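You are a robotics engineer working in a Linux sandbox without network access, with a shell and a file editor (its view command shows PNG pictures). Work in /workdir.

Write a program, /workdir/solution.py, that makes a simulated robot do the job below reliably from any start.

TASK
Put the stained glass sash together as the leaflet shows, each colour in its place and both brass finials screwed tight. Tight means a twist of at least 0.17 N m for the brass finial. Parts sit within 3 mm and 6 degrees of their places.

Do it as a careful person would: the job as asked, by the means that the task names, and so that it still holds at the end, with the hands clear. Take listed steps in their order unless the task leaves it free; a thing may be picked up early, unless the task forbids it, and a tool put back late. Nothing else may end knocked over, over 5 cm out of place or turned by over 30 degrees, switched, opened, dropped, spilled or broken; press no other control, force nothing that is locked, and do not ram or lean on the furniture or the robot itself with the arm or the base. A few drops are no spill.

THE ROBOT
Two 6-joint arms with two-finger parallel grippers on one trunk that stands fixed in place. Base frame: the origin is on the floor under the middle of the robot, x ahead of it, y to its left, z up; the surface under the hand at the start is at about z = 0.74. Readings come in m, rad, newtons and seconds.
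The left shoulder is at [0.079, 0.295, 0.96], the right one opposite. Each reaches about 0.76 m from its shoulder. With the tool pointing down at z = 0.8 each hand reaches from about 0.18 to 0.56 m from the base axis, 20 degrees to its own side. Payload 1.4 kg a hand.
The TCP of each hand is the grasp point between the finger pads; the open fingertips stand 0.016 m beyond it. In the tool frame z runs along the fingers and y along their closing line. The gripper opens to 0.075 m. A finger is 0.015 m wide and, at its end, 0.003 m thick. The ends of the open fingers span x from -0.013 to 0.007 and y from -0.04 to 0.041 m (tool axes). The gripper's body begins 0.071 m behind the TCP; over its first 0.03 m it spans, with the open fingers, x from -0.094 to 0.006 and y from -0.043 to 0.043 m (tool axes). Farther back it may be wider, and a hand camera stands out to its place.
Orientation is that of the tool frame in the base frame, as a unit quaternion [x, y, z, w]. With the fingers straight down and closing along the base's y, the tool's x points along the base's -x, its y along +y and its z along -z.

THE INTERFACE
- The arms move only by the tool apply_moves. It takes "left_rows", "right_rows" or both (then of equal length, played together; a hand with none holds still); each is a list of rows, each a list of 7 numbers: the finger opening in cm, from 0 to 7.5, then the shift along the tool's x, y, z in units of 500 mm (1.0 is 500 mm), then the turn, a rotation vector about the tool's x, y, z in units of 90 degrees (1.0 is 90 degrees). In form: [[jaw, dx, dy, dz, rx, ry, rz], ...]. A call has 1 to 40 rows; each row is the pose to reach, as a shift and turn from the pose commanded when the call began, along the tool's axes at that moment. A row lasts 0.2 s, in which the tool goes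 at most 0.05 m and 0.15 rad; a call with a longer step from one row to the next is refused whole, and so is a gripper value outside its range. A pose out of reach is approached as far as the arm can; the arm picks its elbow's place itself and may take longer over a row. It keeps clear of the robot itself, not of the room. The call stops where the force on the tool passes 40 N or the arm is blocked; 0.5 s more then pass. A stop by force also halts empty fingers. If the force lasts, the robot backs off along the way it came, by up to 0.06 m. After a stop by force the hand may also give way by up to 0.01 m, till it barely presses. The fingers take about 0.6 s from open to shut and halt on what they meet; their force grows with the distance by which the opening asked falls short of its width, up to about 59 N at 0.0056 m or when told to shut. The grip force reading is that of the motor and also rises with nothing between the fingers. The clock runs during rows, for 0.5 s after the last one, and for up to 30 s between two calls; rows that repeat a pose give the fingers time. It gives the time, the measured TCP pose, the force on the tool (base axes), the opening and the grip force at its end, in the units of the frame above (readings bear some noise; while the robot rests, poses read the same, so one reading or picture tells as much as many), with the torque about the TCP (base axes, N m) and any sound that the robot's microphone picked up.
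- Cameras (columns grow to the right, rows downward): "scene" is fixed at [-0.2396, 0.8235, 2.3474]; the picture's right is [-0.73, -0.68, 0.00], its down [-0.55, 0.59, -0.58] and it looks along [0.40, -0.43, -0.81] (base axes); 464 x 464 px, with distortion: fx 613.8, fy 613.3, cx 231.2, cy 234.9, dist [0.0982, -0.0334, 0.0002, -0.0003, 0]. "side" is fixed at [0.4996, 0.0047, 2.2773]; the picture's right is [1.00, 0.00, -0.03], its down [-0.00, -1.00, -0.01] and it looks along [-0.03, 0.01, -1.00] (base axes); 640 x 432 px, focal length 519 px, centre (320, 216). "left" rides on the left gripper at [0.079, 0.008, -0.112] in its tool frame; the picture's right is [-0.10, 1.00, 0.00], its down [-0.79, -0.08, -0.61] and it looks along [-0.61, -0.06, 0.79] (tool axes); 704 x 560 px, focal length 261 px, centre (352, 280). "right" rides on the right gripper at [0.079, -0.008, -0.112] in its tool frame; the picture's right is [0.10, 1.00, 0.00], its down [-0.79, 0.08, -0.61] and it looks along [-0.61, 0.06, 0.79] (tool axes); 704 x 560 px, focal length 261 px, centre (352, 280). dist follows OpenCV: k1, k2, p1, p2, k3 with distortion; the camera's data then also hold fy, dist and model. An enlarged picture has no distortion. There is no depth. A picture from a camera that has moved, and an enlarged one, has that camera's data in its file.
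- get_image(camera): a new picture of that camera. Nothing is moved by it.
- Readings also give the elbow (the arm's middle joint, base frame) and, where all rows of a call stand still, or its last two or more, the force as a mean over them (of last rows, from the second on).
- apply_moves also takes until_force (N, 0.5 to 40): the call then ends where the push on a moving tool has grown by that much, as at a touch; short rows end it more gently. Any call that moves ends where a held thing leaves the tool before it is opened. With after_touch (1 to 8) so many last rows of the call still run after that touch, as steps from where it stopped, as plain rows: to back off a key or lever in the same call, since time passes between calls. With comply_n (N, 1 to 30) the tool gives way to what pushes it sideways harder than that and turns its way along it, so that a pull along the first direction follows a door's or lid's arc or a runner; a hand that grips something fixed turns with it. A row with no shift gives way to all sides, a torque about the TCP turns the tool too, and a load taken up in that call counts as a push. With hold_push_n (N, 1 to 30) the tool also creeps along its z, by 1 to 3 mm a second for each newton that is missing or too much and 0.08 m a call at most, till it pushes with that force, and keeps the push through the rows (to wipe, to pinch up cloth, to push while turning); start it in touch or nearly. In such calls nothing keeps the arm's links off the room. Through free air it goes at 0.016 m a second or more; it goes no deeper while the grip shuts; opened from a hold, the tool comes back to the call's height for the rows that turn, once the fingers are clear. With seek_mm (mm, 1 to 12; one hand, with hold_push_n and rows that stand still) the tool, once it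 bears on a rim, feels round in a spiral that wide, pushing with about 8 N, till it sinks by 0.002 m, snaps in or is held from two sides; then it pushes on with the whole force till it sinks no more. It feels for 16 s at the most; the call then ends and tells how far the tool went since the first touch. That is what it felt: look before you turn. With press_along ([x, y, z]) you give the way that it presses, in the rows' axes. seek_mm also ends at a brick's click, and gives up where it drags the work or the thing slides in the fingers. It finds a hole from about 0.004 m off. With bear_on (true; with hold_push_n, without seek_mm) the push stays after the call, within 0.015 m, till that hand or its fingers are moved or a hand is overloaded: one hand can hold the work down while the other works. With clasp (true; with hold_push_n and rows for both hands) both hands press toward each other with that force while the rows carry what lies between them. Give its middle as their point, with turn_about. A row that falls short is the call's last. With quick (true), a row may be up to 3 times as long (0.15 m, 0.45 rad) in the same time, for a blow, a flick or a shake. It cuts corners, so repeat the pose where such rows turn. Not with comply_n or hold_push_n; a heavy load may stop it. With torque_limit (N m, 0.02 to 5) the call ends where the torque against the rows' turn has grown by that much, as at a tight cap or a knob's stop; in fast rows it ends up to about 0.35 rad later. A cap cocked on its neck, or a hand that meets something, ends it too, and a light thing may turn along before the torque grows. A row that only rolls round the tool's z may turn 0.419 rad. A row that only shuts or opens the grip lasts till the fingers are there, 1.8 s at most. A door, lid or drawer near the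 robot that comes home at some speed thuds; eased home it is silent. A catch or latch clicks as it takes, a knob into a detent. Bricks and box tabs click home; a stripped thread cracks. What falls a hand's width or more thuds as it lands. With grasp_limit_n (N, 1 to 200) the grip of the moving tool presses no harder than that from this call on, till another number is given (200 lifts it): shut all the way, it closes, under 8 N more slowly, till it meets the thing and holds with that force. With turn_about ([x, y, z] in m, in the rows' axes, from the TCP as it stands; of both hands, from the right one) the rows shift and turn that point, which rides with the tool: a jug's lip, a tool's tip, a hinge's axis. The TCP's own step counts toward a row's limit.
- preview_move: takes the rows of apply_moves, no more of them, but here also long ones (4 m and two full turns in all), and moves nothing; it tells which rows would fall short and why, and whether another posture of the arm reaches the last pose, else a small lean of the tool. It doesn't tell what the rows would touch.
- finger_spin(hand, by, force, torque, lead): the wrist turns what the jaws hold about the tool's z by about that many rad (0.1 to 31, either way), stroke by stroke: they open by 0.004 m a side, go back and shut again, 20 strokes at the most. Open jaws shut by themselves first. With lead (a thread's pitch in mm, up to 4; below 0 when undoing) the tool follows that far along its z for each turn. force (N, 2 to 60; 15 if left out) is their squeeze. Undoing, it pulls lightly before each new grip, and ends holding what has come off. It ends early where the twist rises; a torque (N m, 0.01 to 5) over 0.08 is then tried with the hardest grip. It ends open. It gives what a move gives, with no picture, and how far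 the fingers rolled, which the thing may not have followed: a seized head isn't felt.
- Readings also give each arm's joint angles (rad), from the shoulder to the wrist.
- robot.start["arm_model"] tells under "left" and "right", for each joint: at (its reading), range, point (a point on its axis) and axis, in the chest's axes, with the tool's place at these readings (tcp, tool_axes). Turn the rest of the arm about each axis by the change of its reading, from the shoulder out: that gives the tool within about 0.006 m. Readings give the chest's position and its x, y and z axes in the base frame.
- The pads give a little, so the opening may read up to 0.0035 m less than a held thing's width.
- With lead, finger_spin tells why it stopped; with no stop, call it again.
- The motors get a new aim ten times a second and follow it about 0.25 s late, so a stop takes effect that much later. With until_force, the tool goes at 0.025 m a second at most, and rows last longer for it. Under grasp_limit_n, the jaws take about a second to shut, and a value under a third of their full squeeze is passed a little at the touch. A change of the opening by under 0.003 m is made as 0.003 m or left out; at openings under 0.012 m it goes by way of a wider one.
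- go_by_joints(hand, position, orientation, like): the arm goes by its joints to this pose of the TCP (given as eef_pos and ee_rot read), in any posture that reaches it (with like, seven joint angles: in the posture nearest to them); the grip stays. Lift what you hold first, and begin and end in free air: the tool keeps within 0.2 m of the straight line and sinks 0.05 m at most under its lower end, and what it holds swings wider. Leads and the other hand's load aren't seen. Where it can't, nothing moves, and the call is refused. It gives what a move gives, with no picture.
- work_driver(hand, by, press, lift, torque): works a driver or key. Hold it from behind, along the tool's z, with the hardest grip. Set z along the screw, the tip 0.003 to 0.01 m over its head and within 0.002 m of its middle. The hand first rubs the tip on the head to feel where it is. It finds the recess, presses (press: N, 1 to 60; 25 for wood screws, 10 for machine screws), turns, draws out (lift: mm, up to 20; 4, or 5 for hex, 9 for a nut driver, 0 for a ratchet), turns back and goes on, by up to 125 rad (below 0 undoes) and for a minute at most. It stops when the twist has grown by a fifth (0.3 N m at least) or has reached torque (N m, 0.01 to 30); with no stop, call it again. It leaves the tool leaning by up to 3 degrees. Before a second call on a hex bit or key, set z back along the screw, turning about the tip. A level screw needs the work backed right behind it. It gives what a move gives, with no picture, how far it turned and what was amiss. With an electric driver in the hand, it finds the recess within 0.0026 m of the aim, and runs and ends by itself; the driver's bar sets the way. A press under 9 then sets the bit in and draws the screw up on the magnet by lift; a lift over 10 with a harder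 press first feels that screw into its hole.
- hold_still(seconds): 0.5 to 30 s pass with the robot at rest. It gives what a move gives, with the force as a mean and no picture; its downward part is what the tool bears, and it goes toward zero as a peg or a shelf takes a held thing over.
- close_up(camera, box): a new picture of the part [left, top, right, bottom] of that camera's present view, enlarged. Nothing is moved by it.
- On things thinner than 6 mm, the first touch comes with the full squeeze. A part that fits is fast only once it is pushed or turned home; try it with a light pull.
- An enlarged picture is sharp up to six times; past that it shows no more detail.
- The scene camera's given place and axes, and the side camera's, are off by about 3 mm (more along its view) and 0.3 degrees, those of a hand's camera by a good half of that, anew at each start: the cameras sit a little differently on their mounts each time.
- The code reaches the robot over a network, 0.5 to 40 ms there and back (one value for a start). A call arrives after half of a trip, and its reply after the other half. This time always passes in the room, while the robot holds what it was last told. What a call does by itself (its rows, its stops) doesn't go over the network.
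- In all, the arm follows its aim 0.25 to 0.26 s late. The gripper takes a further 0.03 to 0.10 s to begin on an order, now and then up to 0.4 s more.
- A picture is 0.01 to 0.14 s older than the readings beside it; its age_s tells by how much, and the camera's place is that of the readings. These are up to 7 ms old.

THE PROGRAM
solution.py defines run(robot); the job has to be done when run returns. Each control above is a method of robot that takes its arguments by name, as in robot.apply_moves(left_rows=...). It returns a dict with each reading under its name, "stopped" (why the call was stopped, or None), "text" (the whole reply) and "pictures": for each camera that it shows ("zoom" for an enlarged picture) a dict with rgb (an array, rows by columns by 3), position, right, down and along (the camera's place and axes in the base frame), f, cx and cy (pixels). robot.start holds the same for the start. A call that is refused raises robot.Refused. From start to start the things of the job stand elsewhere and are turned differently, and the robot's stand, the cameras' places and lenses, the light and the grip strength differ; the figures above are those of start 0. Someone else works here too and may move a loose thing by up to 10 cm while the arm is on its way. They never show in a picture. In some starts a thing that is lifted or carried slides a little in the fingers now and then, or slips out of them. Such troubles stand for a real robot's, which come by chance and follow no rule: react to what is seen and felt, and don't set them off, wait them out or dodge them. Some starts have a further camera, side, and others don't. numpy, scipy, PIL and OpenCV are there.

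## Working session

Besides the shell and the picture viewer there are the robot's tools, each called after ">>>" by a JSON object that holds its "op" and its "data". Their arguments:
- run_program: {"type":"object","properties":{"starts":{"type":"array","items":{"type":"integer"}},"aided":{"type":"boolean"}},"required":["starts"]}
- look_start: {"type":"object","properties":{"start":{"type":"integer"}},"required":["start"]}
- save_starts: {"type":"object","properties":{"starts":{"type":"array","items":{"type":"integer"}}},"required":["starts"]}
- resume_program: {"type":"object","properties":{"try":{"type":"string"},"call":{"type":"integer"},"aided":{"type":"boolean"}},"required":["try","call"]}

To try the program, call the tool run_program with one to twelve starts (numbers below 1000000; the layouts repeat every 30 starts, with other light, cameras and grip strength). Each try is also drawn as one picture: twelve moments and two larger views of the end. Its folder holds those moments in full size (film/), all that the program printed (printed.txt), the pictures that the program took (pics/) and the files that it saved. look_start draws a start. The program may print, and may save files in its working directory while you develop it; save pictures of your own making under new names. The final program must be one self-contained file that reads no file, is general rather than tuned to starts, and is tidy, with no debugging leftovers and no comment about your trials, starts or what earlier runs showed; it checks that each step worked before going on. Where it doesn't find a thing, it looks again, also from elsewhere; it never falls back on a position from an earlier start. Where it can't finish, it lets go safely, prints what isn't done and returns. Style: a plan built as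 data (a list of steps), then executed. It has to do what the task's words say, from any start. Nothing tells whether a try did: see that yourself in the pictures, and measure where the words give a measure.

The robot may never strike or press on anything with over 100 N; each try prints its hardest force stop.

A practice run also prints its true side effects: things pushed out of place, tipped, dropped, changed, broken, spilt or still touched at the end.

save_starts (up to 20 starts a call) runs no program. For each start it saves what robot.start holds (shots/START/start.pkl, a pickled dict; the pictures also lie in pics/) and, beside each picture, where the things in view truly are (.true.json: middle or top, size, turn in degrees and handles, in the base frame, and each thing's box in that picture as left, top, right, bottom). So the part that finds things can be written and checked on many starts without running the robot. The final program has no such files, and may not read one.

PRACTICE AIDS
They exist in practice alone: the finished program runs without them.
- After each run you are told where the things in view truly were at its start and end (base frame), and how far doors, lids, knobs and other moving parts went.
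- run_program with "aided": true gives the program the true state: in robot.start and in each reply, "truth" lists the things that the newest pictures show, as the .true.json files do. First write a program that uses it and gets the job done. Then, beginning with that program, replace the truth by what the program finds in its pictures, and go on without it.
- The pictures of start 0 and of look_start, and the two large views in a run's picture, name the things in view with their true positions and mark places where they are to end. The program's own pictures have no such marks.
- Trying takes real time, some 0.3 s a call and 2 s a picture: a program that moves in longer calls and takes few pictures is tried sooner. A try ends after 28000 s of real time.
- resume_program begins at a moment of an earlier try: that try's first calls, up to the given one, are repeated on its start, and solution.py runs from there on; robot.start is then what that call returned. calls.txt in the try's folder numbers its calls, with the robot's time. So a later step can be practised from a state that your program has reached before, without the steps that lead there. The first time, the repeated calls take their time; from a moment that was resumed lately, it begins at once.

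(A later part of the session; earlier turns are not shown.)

```bash
cd /workdir; mkdir -p scratch; cat > scratch/sum.py <<'E'
import json,glob,pickle,numpy as np
for s in range(30):
    th={}
    st=pickle.load(open(f'shots/{s}/start.pkl','rb'))
    for f in glob.glob(f'shots/{s}/pics/*.true.json'):
        for t in json.load(open(f))['things']:
            th[(t['name'],tuple(t['centre']))]=t
    print('==',s,list(st['pictures']),len(th), 'L',st['left_eef_pos'],'R',st['right_eef_pos'], 'chest',st['chest position'], st['pictures']['scene']['position'],st['pictures']['scene']['f'])
    print('   '+'; '.join(f"{t['name']} {t['centre']} y{t['yaw']:.0f} t{t['tilt']}" for k,t in sorted(th.items())))
E
python3 scratch/sum.py | cut -c1-1100
```

```text
== 0 ['scene', 'right', 'left', 'side'] 16 L [0.3325, 0.2111, 0.9863] R [0.2532, -0.0988, 1.0297] chest [-0.0001, 0.0, 0.9601] [-0.2396  0.8235  2.3474] 613.8
   blue pane [0.47, -0.223, 0.778] y-108 t0; blue pane [0.57, 0.29, 0.778] y-81 t0; brass finial [0.377, 0.179, 0.752] y-73 t90; brass finial [0.615, -0.045, 0.752] y-154 t90; cross bar [0.371, 0.339, 0.747] y-109 t0; cross bar [0.444, 0.11, 0.747] y-98 t0; cross bar [0.625, 0.071, 0.747] y34 t0; green pane [0.689, 0.308, 0.778] y-81 t0; head rail [0.359, -0.072, 0.75] y94 t0; mullion block [0.374, 0.458, 0.751] y-82 t0; red pane [0.584, -0.26, 0.778] y-108 t0; sash frame [0.514, 0.026, 0.837] y-90 t0; upright bar [0.339, 0.453, 0.828] y-82 t0; upright bar [0.408, 0.463, 0.828] y-82 t0; yellow pane [0.527, -0.241, 0.778] y-108 t0; yellow pane [0.629, 0.299, 0.778] y-81 t0
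== 1 ['scene', 'right', 'left', 'side'] 16 L [0.2393, 0.4897, 0.986] R [0.2659, -0.0603, 0.9879] chest [-0.0, -0.0001, 0.96] [-0.1887 -0.9919  2.3448] 612.0
   blue pane [0.308, 0.287, 0.778] y-90 t0; blue pane [0.372, -0.24, 0.778] y-102 t0; brass finial [0.433, -0.111, 0.752] y110 t90; brass finial [0.613, 0.435, 0.752] y-116 t90; cross bar [0.458, 0.06, 0.747] y-138 t0; cross bar [0.521, -0.027, 0.747] y-85 t0; cross bar [0.682, 0.268, 0.747] y8 t0; green pane [0.428, 0.287, 0.778] y-90 t0; head rail [0.304, 0.033, 0.75] y-70 t0; mullion block [0.36, 0.42, 0.751] y-103 t0; red pane [0.489, -0.266, 0.778] y-102 t0; sash frame [0.663, 0.039, 0.837] y-59 t0; upright bar [0.326, 0.428, 0.828] y-103 t0; upright bar [0.394, 0.412, 0.828] y-103 t0; yellow pane [0.368, 0.287, 0.778] y-90 t0; yellow pane [0.431, -0.253, 0.778] y-102 t0
== 2 ['scene', 'right', 'left', 'side'] 16 L [0.245, 0.485, 0.9845] R [0.3119, -0.1236, 0.9866] chest [0.0002, 0.0001, 0.9599] [0.4802 0.673  1.7039] 481.1
   blue pane [0.386, -0.194, 0.778] y-112 t0; blue pane [0.397, 0.333, 0.778] y-102 t0; brass finial [0.387, -0.037, 0.752] y-107 t90; brass finial [0.59, 0.358, 0.752] y-36 t90; cross bar [0.556, 0.189, 0.747] y-66 t0; cross bar [0.565, -0.115, 0.747] y90 t0; cross bar [0.578, 0.001, 0.747] y-94 t0; green pane [0.514, 0.307, 0.778] y-102 t0; head rail [0.298, 0.072, 0.75] y101 t0; pane rack [0.441, -0.217, 0.75] y-112 t0; red pane [0.497, -0.239, 0.778] y-112 t0; sash frame [0.48, 0.05, 0.837] y-90 t0; upright bar [0.376, 0.442, 0.828] y-82 t0; upright bar [0.446, 0.451, 0.828] y-82 t0; yellow pane [0.441, -0.217, 0.778] y-112 t0; yellow pane [0.456, 0.32, 0.778] y-102 t0
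== 3 ['scene', 'right', 'left', 'side'] 16 L [0.3368, 0.2094, 0.9879] R [0.294, -0.4093, 0.9852] chest [-0.0, -0.0002, 0.9599] [-1.0988 -2.0663  2.325 ] 613.8
   blue pane [0.275, -0.249, 0.778] y-89 t0; blue pane [0.324, 0.286, 0.778] y-88 t0; brass finial [0.292, 0.384, 0.752] y97 t90; brass finial [0.483, -0.203, 0.752] y-133 t90; cross bar [0.221, 0.352, 0.747] y-152 t0; cross bar [0.326, -0.388, 0.747] y-176 t0; cross bar [0.51, -0.121, 0.747] y-116 t0; green pane [0.444, 0.29, 0.778] y-88 t0; head rail [0.294, 0.086, 0.75] y133 t0; pane rack [0.384, 0.288, 0.75] y-88 t0; red pane [0.395, -0.246, 0.778] y-89 t0; sash frame [0.593, 0.056, 0.837] y-24 t0; upright bar [0.382, 0.425, 0.828] y-100 t0; upright bar [0.451, 0.413, 0.828] y-100 t0; yellow pane [0.335, -0.248, 0.778] y-89 t0; yellow pane [0.384, 0.288, 0.778] y-88 t0
== 4 ['scene', 'right', 'left', 'side'] 16 L [0.2652, 0.459, 1.0304] R [0.3128, -0.1163, 0.9881] chest [-0.0001, 0.0, 0.9601] [0.606  0.7503 1.523 ] 507.5
   blue pane [0.418, -0.271, 0.778] y-105 t0; blue pane [0.492, 0.201, 0.778] y-86 t0; brass finial [0.412, -0.169, 0.752] y-134 t90; brass finial [0.694, 0.276, 0.752] y-36 t90; cross bar [0.257, -0.15, 0.747] y87 t0; cross bar [0.364, 0.193, 0.747] y-69 t0; cross bar [0.69, 0.09, 0.747] y132 t0; green pane [0.612, 0.21, 0.778] y-86 t0; head rail [0.311, -0.081, 0.75] y-86 t0; mullion block [0.406, 0.386, 0.751] y-80 t0; red pane [0.534, -0.303, 0.778] y-105 t0; sash frame [0.511, -0.037, 0.837] y-83 t0; upright bar [0.371, 0.38, 0.828] y-80 t0; upright bar [0.44, 0.392, 0.828] y-80 t0; yellow pane [0.476, -0.287, 0.778] y-105 t0; yellow pane [0.552, 0.205, 0.778] y-86 t0
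== 5 ['scene', 'right', 'left', 'side'] 16 L [0.257, 0.4695, 0.9848] R [0.3053, -0.1325, 0.9867] chest [0.0002, 0.0001, 0.96] [0.4653 0.7512 1.5778] 464.5
   blue pane [0.451, -0.255, 0.778] y-92 t0; blue pane [0.516, 0.297, 0.778] y-80 t0; brass finial [0.32, 0.341, 0.752] y-21 t90; brass finial [0.381, -0.227, 0.752] y-126 t90; cross bar [0.398, -0.107, 0.747] y-71 t0; cross bar [0.414, 0.032, 0.747] y81 t0; cross bar [0.656, 0.133, 0.747] y-7 t0; green pane [0.635, 0.317, 0.778] y-80 t0; head rail [0.319, 0.003, 0.75] y-100 t0; mullion block [0.45, 0.457, 0.751] y-87 t0; red pane [0.571, -0.259, 0.778] y-92 t0; sash frame [0.514, 0.012, 0.837] y-82 t0; upright bar [0.415, 0.455, 0.828] y-87 t0; upright bar [0.485, 0.459, 0.828] y-87 t0; yellow pane [0.511, -0.257, 0.778] y-92 t0; yellow pane [0.576, 0.307, 0.778] y-80 t0
== 6 ['scene', 'right', 'left', 'side'] 16 L [0.2464, 0.4808, 0.9853] R [0.2762, -0.4425, 0.9839] chest [-0.0, 0.0001, 0.9599] [0.6732 1.1128 1.6539] 613.8
   blue pane [0.432, 0.279, 0.778] y-112 t0; blue pane [0.467, -0.278, 0.778] y-107 t0; brass finial [0.294, 0.352, 0.752] y134 t90; brass finial [0.348, -0.215, 0.752] y92 t90; cross bar [0.448, -0.02, 0.747] y-79 t0; cross bar [0.554, -0.193, 0.747] y-169 t0; cross bar [0.628, 0.22, 0.747] y66 t0; green pane [0.543, 0.234, 0.778] y-112 t0; head rail [0.322, 0.028, 0.75] y99 t0; mullion block [0.45, 0.41, 0.751] y-120 t0; red pane [0.582, -0.313, 0.778] y-107 t0; sash frame [0.651, 0.03, 0.837] y143 t0; upright bar [0.42, 0.428, 0.828] y-120 t0; upright bar [0.48, 0.393, 0.828] y-120 t0; yellow pane [0.487, 0.257, 0.778] y-112 t0; yellow pane [0.524, -0.296, 0.778] y-107 t0
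== 7 ['scene', 'right', 'left', 'side'] 16 L [0.2617, 0.4638, 0.9855] R [0.2411, -0.1261, 1.0335] chest [-0.0001, 0.0001, 0.9601] [ 0.4197 -0.9016  1.4476] 475.8
   blue pane [0.398, -0.255, 0.778] y-73 t0; blue pane [0.407, 0.268, 0.778] y-85 t0; brass finial [0.297, 0.482, 0.752] y168 t90; brass finial [0.362, 0.012, 0.752] y-32 t90; cross bar [0.382, 0.156, 0.747] y-63 t0; cross bar [0.564, 0.142, 0.747] y-88 t0; cross bar [0.658, 0.094, 0.747] y-159 t0; green pane [0.527, 0.278, 0.778] y-85 t0; head rail [0.277, -0.164, 0.75] y101 t0; mullion block [0.489, 0.459, 0.751] y-88 t0; red pane [0.512, -0.219, 0.778] y-73 t0; sash frame [0.476, 0.027, 0.837] y-87 t0; upright bar [0.454, 0.458, 0.828] y-88 t0; upright bar [0.524, 0.46, 0.828] y-88 t0; yellow pane [0.455, -0.237, 0.778] y-73 t0; yellow pane [0.467, 0.273, 0.778] y-85 t0
== 8 ['scene', 'right', 'left', 'side'] 16 L [0.2756, 0.4443, 0.9846] R [0.2902, -0.1651, 1.028] chest [0.0, -0.0, 0.9601] [-0.0688 -0.7725  2.0246] 512.9
   blue pane [0.342, 0.237, 0.778] y-100 t0; blue pane [0.401, -0.314, 0.778] y-90 t0; brass finial [0.394, -0.128, 0.752] y-135 t90; brass finial [0.546, 0.118, 0.752] y92 t90; cross bar [0.407, -0.409, 0.747] y-18 t0; cross bar [0.589, -0.095, 0.747] y13 t0; cross bar [0.611, 0.069, 0.747] y174 t0; green pane [0.46, 0.216, 0.778] y-100 t0; head rail [0.324, -0.063, 0.75] y-83 t0; mullion block [0.335, 0.345, 0.751] y-98 t0; red pane [0.521, -0.313, 0.778] y-90 t0; sash frame [0.475, -0.084, 0.837] y-91 t0; upright bar [0.3, 0.35, 0.828] y-98 t0; upright bar [0.369, 0.34, 0.828] y-98 t0; yellow pane [0.401, 0.226, 0.778] y-100 t0; yellow pane [0.461, -0.314, 0.778] y-90 t0
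== 9 ['scene', 'right', 'left', 'side'] 16 L [0.2739, 0.2799, 0.9863] R [0.3078, -0.38, 0.9848] chest [-0.0001, -0.0001, 0.96] [ 0.7429 -0.7263  2.0444] 545.2
   blue pane [0.439, 0.391, 0.778] y-89 t0; blue pane [0.532, -0.141, 0.778] y-88 t0; brass finial [0.255, 0.2, 0.752] y85 t90; brass finial [0.404, 0.593, 0.752] y60 t90; cross bar [0.265, -0.063, 0.747] y47 t0; cross bar [0.341, 0.354, 0.747] y100 t0; cross bar [0.62, 0.045, 0.747] y63 t0; green pane [0.559, 0.393, 0.778] y-89 t0; head rail [0.43, 0.021, 0.75] y-80 t0; pane rack [0.499, 0.392, 0.75] y-89 t0; red pane [0.652, -0.137, 0.778] y-88 t0; sash frame [0.564, 0.254, 0.837] y1 t0; upright bar [0.343, 0.518, 0.828] y-92 t0; upright bar [0.413, 0.516, 0.828] y-92 t0; yellow pane [0.499, 0.392, 0.778] y-89 t0; yellow pane [0.592, -0.139, 0.778] y-88 t0
== 10 ['scene', 'right', 'left', 'side'] 16 L [0.2715, 0.4556, 0.9866] R [0.3079, -0.1268, 0.9873] chest [-0.0001, -0.0001, 0.9599] [ 0.499  -1.004   1.4702] 473.5
   blue pane [0.5, -0.389, 0.778] y-61 t0; blue pane [0.572, 0.209, 0.778] y-86 t0; brass finial [0.353, 0.316, 0.752] y177 t90; brass finial [0.391, -0.429, 0.752] y-134 t90; cross bar [0.357, -0.32, 0.747] y-85 t0; cross bar [0.441, 0.145, 0.747] y-2 t0; cross bar [0.533, 0.096, 0.747] y-104 t0; green pane [0.692, 0.218, 0.778] y-86 t0; head rail [0.439, -0.05, 0.75] y-97 t0; mullion block [0.462, 0.281, 0.751] y-89 t0; red pane [0.605, -0.332, 0.778] y-61 t0; sash frame [0.686, -0.023, 0.837] y122 t0; upright bar [0.427, 0.28, 0.828] y-89 t0; upright bar [0.497, 0.281, 0.828] y-89 t0; yellow pane [0.552, -0.36, 0.778] y-61 t0; yellow pane [0.632, 0.214, 0.778] y-86 t0
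== 11 ['scene', 'right', 'left', 'side'] 16 L [0.3, 0.4014, 0.9828] R [0.2996, -0.2921, 1.0334] chest [0.0001, -0.0, 0.9601] [ 0.7937 -1.4666  1.9468] 613.8
   blue pane [0.44, -0.415, 0.778] y-86 t0; blue pane [0.491, 0.176, 0.778] y-88 t0; brass finial [0.415, 0.149, 0.752] y135 t90; brass finial [0.64, -0.268, 0.752] y-73 t90; cross bar [0.386, 0.012, 0.747] y87 t0; cross bar [0.613, -0.091, 0.747] y-55 t0; cross bar [0.695, -0.09, 0.747] y-102 t0; green pane [0.611, 0.181, 0.778] y-88 t0; head rail [0.338, -0.36, 0.75] y76 t0; mullion block [0.379, 0.31, 0.751] y-98 t0; red pane [0.559, -0.406, 0.778] y-86 t0; sash frame [0.492, -0.096, 0.837] y-80 t0; upright bar [0.344, 0.315, 0.828] y-98 t0; upright bar [0.413, 0.305, 0.828] y-98 t0; yellow pane [0.5, -0.41, 0.778] y-86 t0; yellow pane [0.551, 0.179, 0.778] y-88 t0
== 12 ['scene', 'right', 'left', 'side'] 16 L [0.2387, 0.496, 0.9864] R [0.2851, -0.4338, 0.9847] chest [0.0001, -0.0001, 0.9598] [0.5791 0.8826 1.4593] 372.1
   blue pane [0.374, 0.383, 0.778] y-97 t0; blue pane [0.453, -0.183, 0.778] y-91 t0; brass finial [0.313, -0.165, 0.752] y28 t90; brass finial [0.358, 0.517, 0.752] y159 t90; cross bar [0.342, -0.218, 0.747] y-8 t0; cross bar [0.448, 0.055, 0.747] y-40 t0; cross bar [0.563, 0.227, 0.747] y172 t0; green pane [0.493, 0.369, 0.778] y-97 t0; head rail [0.445, -0.085, 0.75] y8 t0; pane rack [0.433, 0.376, 0.75] y-97 t0; red pane [0.573, -0.184, 0.778] y-91 t0; sash frame [0.674, 0.068, 0.837] y-18 t0; upright bar [0.442, 0.526, 0.828] y-98 t0; upright bar [0.512, 0.517, 0.828] y-98 t0; yellow pane [0.433, 0.376, 0.778] y-97 t0; yellow pane [0.513, -0.184, 0.778] y-91 t0
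== 13 ['scene', 'right', 'left', 'side'] 16 L [0.3365, 0.21, 0.9874] R [0.3155, -0.1115, 0.9875] chest [0.0001, -0.0, 0.9602] [ 0.7633 -0.5515  1.6015] 415.6
   blue pane [0.434, -0.269, 0.778] y-84 t0; blue pane [0.574, 0.281, 0.778] y-82 t0; brass finial [0.322, 0.216, 0.752] y93 t90; brass finial [0.616, -0.103, 0.752] y-175 t90; cross bar [0.366, 0.057, 0.747] y-77 t0; cross bar [0.467, 0.277, 0.747] y123 t0; cross bar [0.662, 0.125, 0.747] y-93 t0; green pane [0.692, 0.299, 0.778] y-82 t0; head rail [0.305, 0.004, 0.75] y-87 t0; pane rack [0.493, -0.262, 0.75] y-84 t0; red pane [0.553, -0.256, 0.778] y-84 t0; sash frame [0.51, 0.035, 0.837] y98 t0; upright bar [0.461, 0.429, 0.828] y-104 t0; upright bar [0.53, 0.412, 0.828] y-104 t0; yellow pane [0.493, -0.262, 0.778] y-84 t0; yellow pane [0.633, 0.29, 0.778] y-82 t0
== 14 ['scene', 'right', 'left', 'side'] 16 L [0.238, 0.4917, 0.9857] R [0.2656, -0.0679, 1.0186] chest [-0.0001, -0.0001, 0.96] [ 0.2269 -0.6693  1.6761] 442.1
   blue pane [0.447, -0.257, 0.778] y-76 t0; blue pane [0.52, 0.306, 0.778] y-84 t0; brass finial [0.372, -0.335, 0.752] y46 t90; brass finial [0.518, 0.457, 0.752] y107 t90; cross bar [0.32, -0.228, 0.747] y-171 t0; cross bar [0.431, -0.026, 0.747] y-77 t0; cross bar [0.445, 0.13, 0.747] y105 t0; green pane [0.639, 0.32, 0.778] y-84 t0; head rail [0.286, 0.306, 0.75] y90 t0; mullion block [0.395, 0.423, 0.751] y-69 t0; red pane [0.564, -0.227, 0.778] y-76 t0; sash frame [0.567, 0.036, 0.837] y-76 t0; upright bar [0.362, 0.41, 0.828] y-69 t0; upright bar [0.428, 0.435, 0.828] y-69 t0; yellow pane [0.506, -0.242, 0.778] y-76 t0; yellow pane [0.58, 0.313, 0.778] y-84 t0
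== 15 ['scene', 'right', 'left', 'side'] 16 L [0.2691, 0.4575, 0.9858] R [0.2581, -0.4706, 0.9854] chest [0.0, 0.0, 0.9601] [ 0.1459 -0.8116  2.0594] 537.6
   blue pane [0.471, 0.23, 0.778] y-99 t0; blue pane [0.484, -0.265, 0.778] y-112 t0; brass finial [0.393, 0.271, 0.752] y111 t90; brass finial [0.548, -0.13, 0.752] y-109 t90; cross bar [0.346, 0.173, 0.747] y62 t0; cross bar [0.479, -0.158, 0.747] y133 t0; cross bar [0.714, -0.057, 0.747] y-91 t0; green pane [0.589, 0.212, 0.778] y-99 t0; head rail [0.336, -0.041, 0.75] y-96 t0; mullion block [0.541, 0.356, 0.751] y-120 t0; red pane [0.595, -0.309, 0.778] y-112 t0; sash frame [0.661, 0.074, 0.837] y-166 t0; upright bar [0.51, 0.373, 0.828] y-120 t0; upright bar [0.571, 0.338, 0.828] y-120 t0; yellow pane [0.53, 0.221, 0.778] y-99 t0; yellow pane [0.54, -0.287, 0.778] y-112 t0
== 16 ['scene', 'right', 'left', 'side'] 16 L [0.2535, 0.4723, 1.0177] R [0.2509, -0.1047, 1.0132] chest [-0.0001, -0.0, 0.9601] [0.3505 0.679  1.6579] 518.8
   blue pane [0.379, -0.354, 0.778] y-62 t0; blue pane [0.474, 0.229, 0.778] y-94 t0; brass finial [0.321, -0.146, 0.752] y36 t90; brass finial [0.33, 0.183, 0.752] y83 t90; cross bar [0.295, -0.304, 0.747] y-105 t0; cross bar [0.35, 0.253, 0.747] y-29 t0; cross bar [0.657, 0.271, 0.747] y87 t0; green pane [0.594, 0.222, 0.778] y-94 t0; head rail [0.397, 0.02, 0.75] y92 t0; mullion block [0.445, 0.357, 0.751] y-99 t0; red pane [0.485, -0.297, 0.778] y-62 t0; sash frame [0.539, -0.016, 0.837] y-79 t0; upright bar [0.41, 0.362, 0.828] y-99 t0; upright bar [0.479, 0.352, 0.828] y-99 t0; yellow pane [0.432, -0.325, 0.778] y-62 t0; yellow pane [0.534, 0.225, 0.778] y-94 t0
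== 17 ['scene', 'right', 'left', 'side'] 16 L [0.2522, 0.102, 1.0157] R [0.3063, -0.3014, 1.015] chest [-0.0, -0.0, 0.96] [0.5971 0.6033 1.5767] 481.4
   blue pane [0.299, -0.295, 0.778] y-77 t0; blue pane [0.435, 0.281, 0.778] y-105 t0; brass finial [0.401, -0.176, 0.752] y-130 t90; brass finial [0.665, 0.017, 0.752] y-167 t90; cross bar [0.41, -0.016, 0.747] y77 t0; cross bar [0.547, 0.011, 0.747] y92 t0; cross bar [0.555, -0.099, 0.747] y89 t0; green pane [0.551, 0.25, 0.778] y-105 t0; head rail [0.311, -0.038, 0.75] y86 t0; pane rack [0.358, -0.281, 0.75] y-77 t0; red pane [0.416, -0.267, 0.778] y-77 t0; sash frame [0.48, 0.0, 0.837] y-90 t0; upright bar [0.279, 0.266, 0.828] y-60 t0; upright bar [0.339, 0.302, 0.828] y-60 t0; yellow pane [0.358, -0.281, 0.778] y-77 t0; yellow pane [0.493, 0.266, 0.778] y-105 t0
== 18 ['scene', 'right', 'left', 'side'] 16 L [0.3216, 0.229, 1.0299] R [0.2608, -0.0827, 0.9867] chest [0.0001, -0.0, 0.9601] [ 0.7508 -0.4524  1.7286] 418.2
   blue pane [0.288, -0.211, 0.778] y-108 t0; blue pane [0.489, 0.317, 0.778] y-91 t0; brass finial [0.398, 0.323, 0.752] y-152 t90; brass finial [0.582, -0.076, 0.752] y107 t90; cross bar [0.29, 0.292, 0.747] y-129 t0; cross bar [0.48, -0.105, 0.747] y25 t0; cross bar [0.514, 0.001, 0.747] y-4 t0; green pane [0.609, 0.314, 0.778] y-91 t0; head rail [0.286, 0.029, 0.75] y-91 t0; pane rack [0.345, -0.229, 0.75] y-108 t0; red pane [0.402, -0.248, 0.778] y-108 t0; sash frame [0.505, 0.145, 0.837] y155 t0; upright bar [0.446, 0.438, 0.828] y-108 t0; upright bar [0.513, 0.416, 0.828] y-108 t0; yellow pane [0.345, -0.229, 0.778] y-108 t0; yellow pane [0.549, 0.316, 0.778] y-91 t0
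== 19 ['scene', 'right', 'left', 'side'] 16 L [0.2703, 0.4506, 0.9849] R [0.3109, -0.1192, 0.9868] chest [-0.0001, -0.0002, 0.9602] [-0.3922 -0.7955  1.6226] 475.8
   blue pane [0.431, -0.296, 0.778] y-87 t0; blue pane [0.47, 0.246, 0.778] y-82 t0; brass finial [0.363, -0.195, 0.752] y-41 t90; brass finial [0.619, 0.36, 0.752] y106 t90; cross bar [0.251, -0.019, 0.747] y-90 t0; cross bar [0.381, -0.046, 0.747] y-82 t0; cross bar [0.563, -0.152, 0.747] y92 t0; green pane [0.589, 0.262, 0.778] y-82 t0; head rail [0.319, 0.019, 0.75] y-84 t0; mullion block [0.352, 0.323, 0.751] y-57 t0; red pane [0.551, -0.29, 0.778] y-87 t0; sash frame [0.479, 0.014, 0.837] y-93 t0; upright bar [0.323, 0.304, 0.828] y-57 t0; upright bar [0.382, 0.341, 0.828] y-57 t0; yellow pane [0.491, -0.293, 0.778] y-87 t0; yellow pane [0.53, 0.254, 0.778] y-82 t0
== 20 ['scene', 'right', 'left', 'side'] 16 L [0.2589, 0.4668, 0.9865] R [0.2679, -0.4615, 0.9901] chest [-0.0001, -0.0001, 0.9599] [0.5667 0.8266 1.5369] 569.7
   blue pane [0.47, -0.315, 0.778] y-90 t0; blue pane [0.491, 0.202, 0.778] y-100 t0; brass finial [0.389, 0.217, 0.752] y-126 t90; brass finial [0.668, -0.297, 0.752] y-74 t90; cross bar [0.326, 0.181, 0.747] y-93 t0; cross bar [0.538, -0.149, 0.747] y6 t0; cross bar [0.626, -0.409, 0.747] y33 t0; green pane [0.609, 0.18, 0.778] y-100 t0; head rail [0.322, -0.059, 0.75] y80 t0; pane rack [0.53, -0.315, 0.75] y-90 t0; red pane [0.59, -0.315, 0.778] y-90 t0; sash frame [0.614, 0.023, 0.837] y-159 t0; upright bar [0.53, 0.374, 0.828] y-96 t0; upright bar [0.6, 0.366, 0.828] y-96 t0; yellow pane [0.53, -0.315, 0.778] y-90 t0; yellow pane [0.55, 0.191, 0.778] y-100 t0
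== 21 ['scene', 'right', 'left', 'side'] 16 L [0.2865, 0.1733, 0.9869] R [0.2628, -0.0788, 0.9874] chest [-0.0002, 0.0002, 0.9601] [ 0.4018 -0.9464  1.4122] 444.2
   blue pane [0.372, -0.273, 0.778] y-73 t0; blue pane [0.382, 0.243, 0.778] y-88 t0; brass finial [0.251, 0.29, 0.752] y169 t90; brass finial [0.583, -0.312, 0.752] y178 t90; cross bar [0.319, -0.132, 0.747] y88 t0; cross bar [0.382, 0.153, 0.747] y33 t0; cross bar [0.608, 0.253, 0.747] y-97 t0; green pane [0.502, 0.246, 0.778] y-88 t0; head rail [0.275, 0.091, 0.75] y95 t0; pane rack [0.442, 0.245, 0.75] y-88 t0; red pane [0.487, -0.238, 0.778] y-73 t0; sash frame [0.597, 0.034, 0.837] y145 t0; upright bar [0.358, 0.386, 0.828] y-74 t0; upright bar [0.425, 0.405, 0.828] y-74 t0; yellow pane [0.43, -0.256, 0.778] y-73 t0; yellow pane [0.442, 0.245, 0.778] y-88 t0
== 22 ['scene', 'right', 'left', 'side'] 16 L [0.2577, 0.4706, 0.9862] R [0.3121, -0.1199, 0.9873] chest [-0.0001, 0.0001, 0.9599] [-0.0806 -0.7303  2.0367] 445.5
   blue pane [0.357, -0.307, 0.778] y-72 t0; blue pane [0.411, 0.234, 0.778] y-109 t0; brass finial [0.273, 0.241, 0.752] y114 t90; brass finial [0.337, -0.392, 0.752] y88 t90; cross bar [0.262, 0.317, 0.747] y96 t0; cross bar [0.502, -0.152, 0.747] y-11 t0; cross bar [0.6, 0.088, 0.747] y-116 t0; green pane [0.525, 0.195, 0.778] y-109 t0; head rail [0.346, -0.046, 0.75] y107 t0; pane rack [0.414, -0.289, 0.75] y-72 t0; red pane [0.471, -0.27, 0.778] y-72 t0; sash frame [0.603, -0.065, 0.837] y-6 t0; upright bar [0.439, 0.362, 0.828] y-86 t0; upright bar [0.509, 0.367, 0.828] y-86 t0; yellow pane [0.414, -0.289, 0.778] y-72 t0; yellow pane [0.468, 0.215, 0.778] y-109 t0
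== 23 ['scene', 'right', 'left', 'side'] 16 L [0.2558, 0.4756, 0.9856] R [0.2721, -0.4503, 0.9859] chest [0.0, -0.0001, 0.9602] [0.5706 0.8533 2.0093] 573.7
   blue pane [0.374, 0.236, 0.778] y-105 t0; blue pane [0.395, -0.32, 0.778] y-73 t0; brass finial [0.528, -0.185, 0.752] y36 t90; brass finial [0.694, 0.252, 0.752] y-58 t90; cross bar [0.355, 0.405, 0.747] y-47 t0; cross bar [0.415, -0.175, 0.747] y-14 t0; cross bar [0.665, -0.203, 0.747] y104 t0; green pane [0.491, 0.205, 0.778] y-105 t0; head rail [0.303, -0.192, 0.75] y82 t0; pane rack [0.452, -0.303, 0.75] y-73 t0; red pane [0.509, -0.285, 0.778] y-73 t0; sash frame [0.652, 0.006, 0.837] y140 t0; upright bar [0.449, 0.374, 0.828] y-82 t0; upright bar [0.519, 0.385, 0.828] y-82 t0; yellow pane [0.433, 0.22, 0.778] y-105 t0; yellow pane [0.452, -0.303, 0.778] y-73 t0
== 24 ['scene', 'right', 'left', 'side'] 16 L [0.2939, 0.4108, 0.9864] R [0.2212, -0.5071, 0.9854] chest [-0.0001, -0.0, 0.9599] [-0.4878  0.6294  1.7695] 573.5
   blue pane [0.4, 0.235, 0.778] y-91 t0; blue pane [0.423, -0.342, 0.778] y-106 t0; brass finial [0.257, -0.351, 0.752] y-103 t90; brass finial [0.363, 0.08, 0.752] y115 t90; cross bar [0.262, -0.273, 0.747] y82 t0; cross bar [0.635, 0.218, 0.747] y-79 t0; cross bar [0.651, -0.364, 0.747] y-89 t0; green pane [0.52, 0.233, 0.778] y-91 t0; head rail [0.317, -0.142, 0.75] y88 t0; mullion block [0.33, 0.354, 0.751] y-110 t0; red pane [0.539, -0.374, 0.778] y-106 t0; sash frame [0.512, -0.028, 0.837] y-74 t0; upright bar [0.297, 0.366, 0.828] y-110 t0; upright bar [0.363, 0.342, 0.828] y-110 t0; yellow pane [0.46, 0.234, 0.778] y-91 t0; yellow pane [0.481, -0.358, 0.778] y-106 t0
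== 25 ['scene', 'right', 'left', 'side'] 16 L [0.254, 0.471, 1.0253] R [0.311, -0.1189, 0.9876] chest [-0.0001, 0.0001, 0.96] [0.4341 0.7304 1.637 ] 482.9
   blue pane [0.412, 0.313, 0.778] y-93 t0; blue pane [0.468, -0.231, 0.778] y-122 t0; brass finial [0.384, -0.185, 0.752] y-169 t90; brass finial [0.646, 0.403, 0.752] y8 t90; cross bar [0.33, 0.192, 0.747] y3 t0; cross bar [0.435, 0.11, 0.747] y0 t0; cross bar [0.443, -0.093, 0.747] y79 t0; green pane [0.532, 0.307, 0.778] y-93 t0; head rail [0.318, -0.076, 0.75] y-90 t0; mullion block [0.418, 0.432, 0.751] y-106 t0; red pane [0.57, -0.294, 0.778] y-122 t0; sash frame [0.593, 0.028, 0.837] y-67 t0; upright bar [0.385, 0.441, 0.828] y-106 t0; upright bar [0.452, 0.422, 0.828] y-106 t0; yellow pane [0.472, 0.31, 0.778] y-93 t0; yellow pane [0.519, -0.262, 0.778] y-122 t0
== 26 ['scene', 'right', 'left', 'side'] 16 L [0.2932, 0.4135, 0.9851] R [0.2192, -0.5061, 0.9877] chest [0.0001, 0.0001, 0.9599] [ 0.4162 -0.8936  1.6742] 445.7
   blue pane [0.486, -0.455, 0.778] y-94 t0; blue pane [0.597, 0.155, 0.778] y-106 t0; brass finial [0.306, -0.004, 0.752] y152 t90; brass finial [0.381, -0.01, 0.752] y-89 t90; cross bar [0.336, -0.517, 0.747] y-22 t0; cross bar [0.336, 0.264, 0.747] y1 t0; cross bar [0.584, -0.185, 0.747] y95 t0; green pane [0.712, 0.122, 0.778] y-106 t0; head rail [0.38, -0.284, 0.75] y-86 t0; mullion block [0.461, 0.173, 0.751] y-124 t0; red pane [0.606, -0.463, 0.778] y-94 t0; sash frame [0.48, -0.165, 0.837] y91 t0; upright bar [0.432, 0.193, 0.828] y-124 t0; upright bar [0.491, 0.154, 0.828] y-124 t0; yellow pane [0.546, -0.459, 0.778] y-94 t0; yellow pane [0.655, 0.138, 0.778] y-106 t0
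== 27 ['scene', 'right', 'left', 'side'] 16 L [0.2857, 0.1695, 0.9876] R [0.2655, -0.069, 0.9872] chest [0.0001, -0.0, 0.96] [ 0.7517 -0.505   1.7755] 366.8
   blue pane [0.359, 0.369, 0.778] y-81 t0; blue pane [0.437, -0.205, 0.778] y-92 t0; brass finial [0.565, 0.414, 0.752] y85 t90; brass finial [0.686, -0.042, 0.752] y-60 t90; cross bar [0.347, 0.253, 0.747] y164 t0; cross bar [0.43, 0.033, 0.747] y169 t0; cross bar [0.533, 0.003, 0.747] y-153 t0; green pane [0.477, 0.387, 0.778] y-81 t0; head rail [0.332, 0.039, 0.75] y-93 t0; pane rack [0.418, 0.378, 0.75] y-81 t0; red pane [0.557, -0.209, 0.778] y-92 t0; sash frame [0.616, 0.167, 0.837] y-14 t0; upright bar [0.439, 0.519, 0.828] y-82 t0; upright bar [0.508, 0.529, 0.828] y-82 t0; yellow pane [0.418, 0.378, 0.778] y-81 t0; yellow pane [0.497, -0.207, 0.778] y-92 t0
== 28 ['scene', 'right', 'left', 'side'] 16 L [0.2736, 0.1904, 1.0327] R [0.3163, -0.1035, 0.9859] chest [-0.0001, 0.0, 0.96] [ 0.628  -0.7211  1.5299] 434.1
   blue pane [0.425, -0.204, 0.778] y-69 t0; blue pane [0.465, 0.309, 0.778] y-94 t0; brass finial [0.64, 0.043, 0.752] y-4 t90; brass finial [0.7, 0.231, 0.752] y-179 t90; cross bar [0.324, -0.14, 0.747] y-154 t0; cross bar [0.342, -0.022, 0.747] y164 t0; cross bar [0.625, -0.029, 0.747] y112 t0; green pane [0.584, 0.301, 0.778] y-94 t0; head rail [0.356, 0.198, 0.75] y-94 t0; pane rack [0.482, -0.183, 0.75] y-69 t0; red pane [0.538, -0.162, 0.778] y-69 t0; sash frame [0.485, 0.071, 0.837] y-95 t0; upright bar [0.342, 0.418, 0.828] y-98 t0; upright bar [0.411, 0.409, 0.828] y-98 t0; yellow pane [0.482, -0.183, 0.778] y-69 t0; yellow pane [0.524, 0.305, 0.778] y-94 t0
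== 29 ['scene', 'right', 'left', 'side'] 16 L [0.2637, 0.4666, 0.986] R [0.2939, -0.1576, 0.9876] chest [0.0001, -0.0001, 0.9598] [-0.323  -0.6524  1.8216] 508.5
   blue pane [0.407, 0.278, 0.778] y-94 t0; blue pane [0.449, -0.259, 0.778] y-88 t0; brass finial [0.334, 0.249, 0.752] y100 t90; brass finial [0.403, -0.383, 0.752] y-56 t90; cross bar [0.282, 0.125, 0.747] y78 t0; cross bar [0.381, 0.094, 0.747] y-175 t0; cross bar [0.603, -0.114, 0.747] y-132 t0; green pane [0.526, 0.27, 0.778] y-94 t0; head rail [0.379, -0.179, 0.75] y88 t0; pane rack [0.509, -0.257, 0.75] y-88 t0; red pane [0.569, -0.255, 0.778] y-88 t0; sash frame [0.482, 0.037, 0.837] y-91 t0; upright bar [0.486, 0.397, 0.828] y-60 t0; upright bar [0.547, 0.431, 0.828] y-60 t0; yellow pane [0.466, 0.274, 0.778] y-94 t0; yellow pane [0.509, -0.257, 0.778] y-88 t0
```

View /workdir/runs/003_start1/pics/000_scene.png

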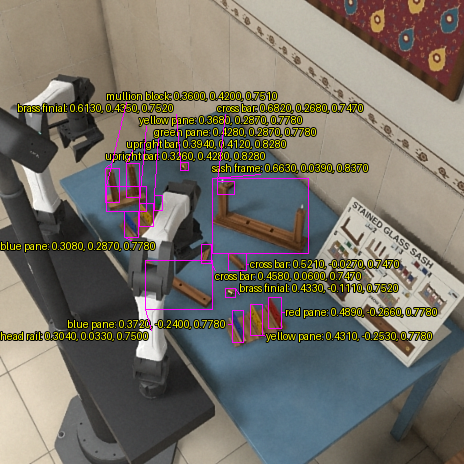

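```bash
cd /workdir; cat > solution.py <<'E'
def run(robot):
    r = robot.close_up(camera="scene", box=[165, 55, 295, 185])
    print(r["text"]); print({k:(v.shape if k=='rgb' else v) for k,v in r["pictures"]["zoom"].items()})
    r = robot.close_up(camera="side", box=[340, 240, 530, 430])
    print({k:(v.shape if k=='rgb' else v) for k,v in r["pictures"]["zoom"].items()})
    r = robot.close_up(camera="side", box=[280, 150, 400, 280])
    r = robot.close_up(camera="side", box=[250, 30, 350, 130])
    r = robot.close_up(camera="side", box=[330, 80, 420, 160])
    r = robot.close_up(camera="left", box=[500, 90, 700, 290])
    r = robot.close_up(camera="left", box=[290, 140, 480, 250])
    r = robot.close_up(camera="left", box=[0, 340, 230, 530])
    r = robot.close_up(camera="left", box=[220, 230, 380, 390])
    r = robot.close_up(camera="right", box=[250, 190, 530, 290])
    print(dir(robot))
E
```

```text
(no output)
```

>>> {"op": "run_program", "data": {"starts": [0], "aided": true}}

```text
start 0: the program ran to its end; ended at 0 s after 10 calls; force stops 0; side effects: none; picture: runs/004_start0/film.png
truly, at the start (base frame, m): sash frame middle [0.514, 0.026, 0.837], turned -90.0 degrees; upright bar middle [0.339, 0.453, 0.828], turned -82.0 degrees; upright bar middle [0.408, 0.463, 0.828], turned -82.0 degrees; blue pane middle [0.57, 0.29, 0.778], turned -81.0 degrees; red pane middle [0.584, -0.26, 0.778], turned -108.0 degrees; blue pane middle [0.47, -0.223, 0.778], turned -108.0 degrees; yellow pane middle [0.527, -0.241, 0.778], turned -108.0 degrees; green pane middle [0.689, 0.308, 0.778], turned -81.0 degrees; yellow pane middle [0.629, 0.299, 0.778], turned -81.0 degrees; cross bar middle [0.371, 0.339, 0.747], turned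 -109.0 degrees; cross bar middle [0.444, 0.11, 0.747], turned -98.0 degrees; cross bar middle [0.625, 0.071, 0.747], turned 34.0 degrees; head rail middle [0.359, -0.072, 0.75], turned 94.0 degrees; brass finial middle [0.377, 0.179, 0.752], turned -73.0 degrees; brass finial middle [0.615, -0.045, 0.752], turned -154.0 degrees; mullion block middle [0.374, 0.458, 0.751], turned -82.0 degrees
truly, at the end (base frame, m): sash frame middle [0.514, 0.026, 0.837], turned -90.0 degrees; upright bar middle [0.339, 0.453, 0.828], turned -82.0 degrees; upright bar middle [0.408, 0.463, 0.828], turned -82.0 degrees; blue pane middle [0.57, 0.29, 0.778], turned -81.0 degrees; red pane middle [0.584, -0.26, 0.778], turned -108.0 degrees; blue pane middle [0.47, -0.223, 0.778], turned -108.0 degrees; yellow pane middle [0.527, -0.241, 0.778], turned -108.0 degrees; green pane middle [0.689, 0.308, 0.778], turned -81.0 degrees; yellow pane middle [0.629, 0.299, 0.778], turned -81.0 degrees; cross bar middle [0.371, 0.339, 0.747], turned -109.0 degrees; cross bar middle [0.444, 0.11, 0.747], turned -98.0 degrees; cross bar middle [0.625, 0.071, 0.747], turned 34.0 degrees; head rail middle [0.359, -0.072, 0.75], turned 94.0 degrees; brass finial middle [0.377, 0.179, 0.752], turned -73.0 degrees; brass finial middle [0.615, -0.045, 0.752], turned -154.0 degrees; mullion block middle [0.374, 0.458, 0.751], turned -82.0 degrees
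3.57 times; it has an f, cx and cy of its own
{'position': array([-0.2396,  0.8235,  2.3474]), 'right': array([-0.7316, -0.6817,  0.    ]), 'down': array([-0.5543,  0.5949, -0.5821]), 'along': array([ 0.3969, -0.4259, -0.8131]), 'f': 2194.1, 'cx': 236.1, 'cy': 640.2, 'age_s': 0.039, 'rgb': (464, 464, 3)}
{'position': array([0.4996, 0.0047, 2.2773]), 'right': array([ 0.9997,  0.    , -0.0262]), 'down': array([-2.0e-04, -1.0e+00, -9.3e-03]), 'along': array([-0.0262,  0.0093, -0.9996]), 'f': 1180.4, 'cx': 58.5, 'cy': -54.6, 'age_s': 0.1, 'rgb': (432, 640, 3)}
['Refused', '__class__', '__delattr__', '__dict__', '__dir__', '__doc__', '__eq__', '__firstlineno__', '__format__', '__ge__', '__getattr__', '__getattribute__', '__getstate__', '__gt__', '__hash__', '__init__', '__init_subclass__', '__le__', '__lt__', '__module__', '__ne__', '__new__', '__reduce__', '__reduce_ex__', '__repr__', '__setattr__', '__sizeof__', '__static_attributes__', '__str__', '__subclasshook__', '__weakref__', '_answer', '_n', 'start']
```

```bash
cd /workdir; ls -R runs/004_start0 | head -60; cat runs/004_start0/calls.txt
```

```text
runs/004_start0:
calls.txt
film
film.png
pics
printed.txt
solution.py

runs/004_start0/film:
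00_0s.png
01_0s.png
02_0s.png
03_0s.png
04_0s.png
05_0s.png
06_0s.png
07_0s.png
08_0s.png
09_0s.png
10_0s.png
11_0s.png

runs/004_start0/pics:
000_left.json
000_left.png
000_right.json
000_right.png
000_scene.json
000_scene.png
000_side.json
000_side.png
001_zoom.json
001_zoom.png
002_zoom.json
002_zoom.png
003_zoom.json
003_zoom.png
004_zoom.json
004_zoom.png
005_zoom.json
005_zoom.png
006_zoom.json
006_zoom.png
007_zoom.json
007_zoom.png
008_zoom.json
008_zoom.png
009_zoom.json
009_zoom.png
010_zoom.json
010_zoom.png
1 0.1 s close_up
2 0.1 s close_up
3 0.1 s close_up
4 0.2 s close_up
5 0.2 s close_up
6 0.2 s close_up
7 0.3 s close_up
8 0.3 s close_up
9 0.3 s close_up
10 0.3 s close_up
```

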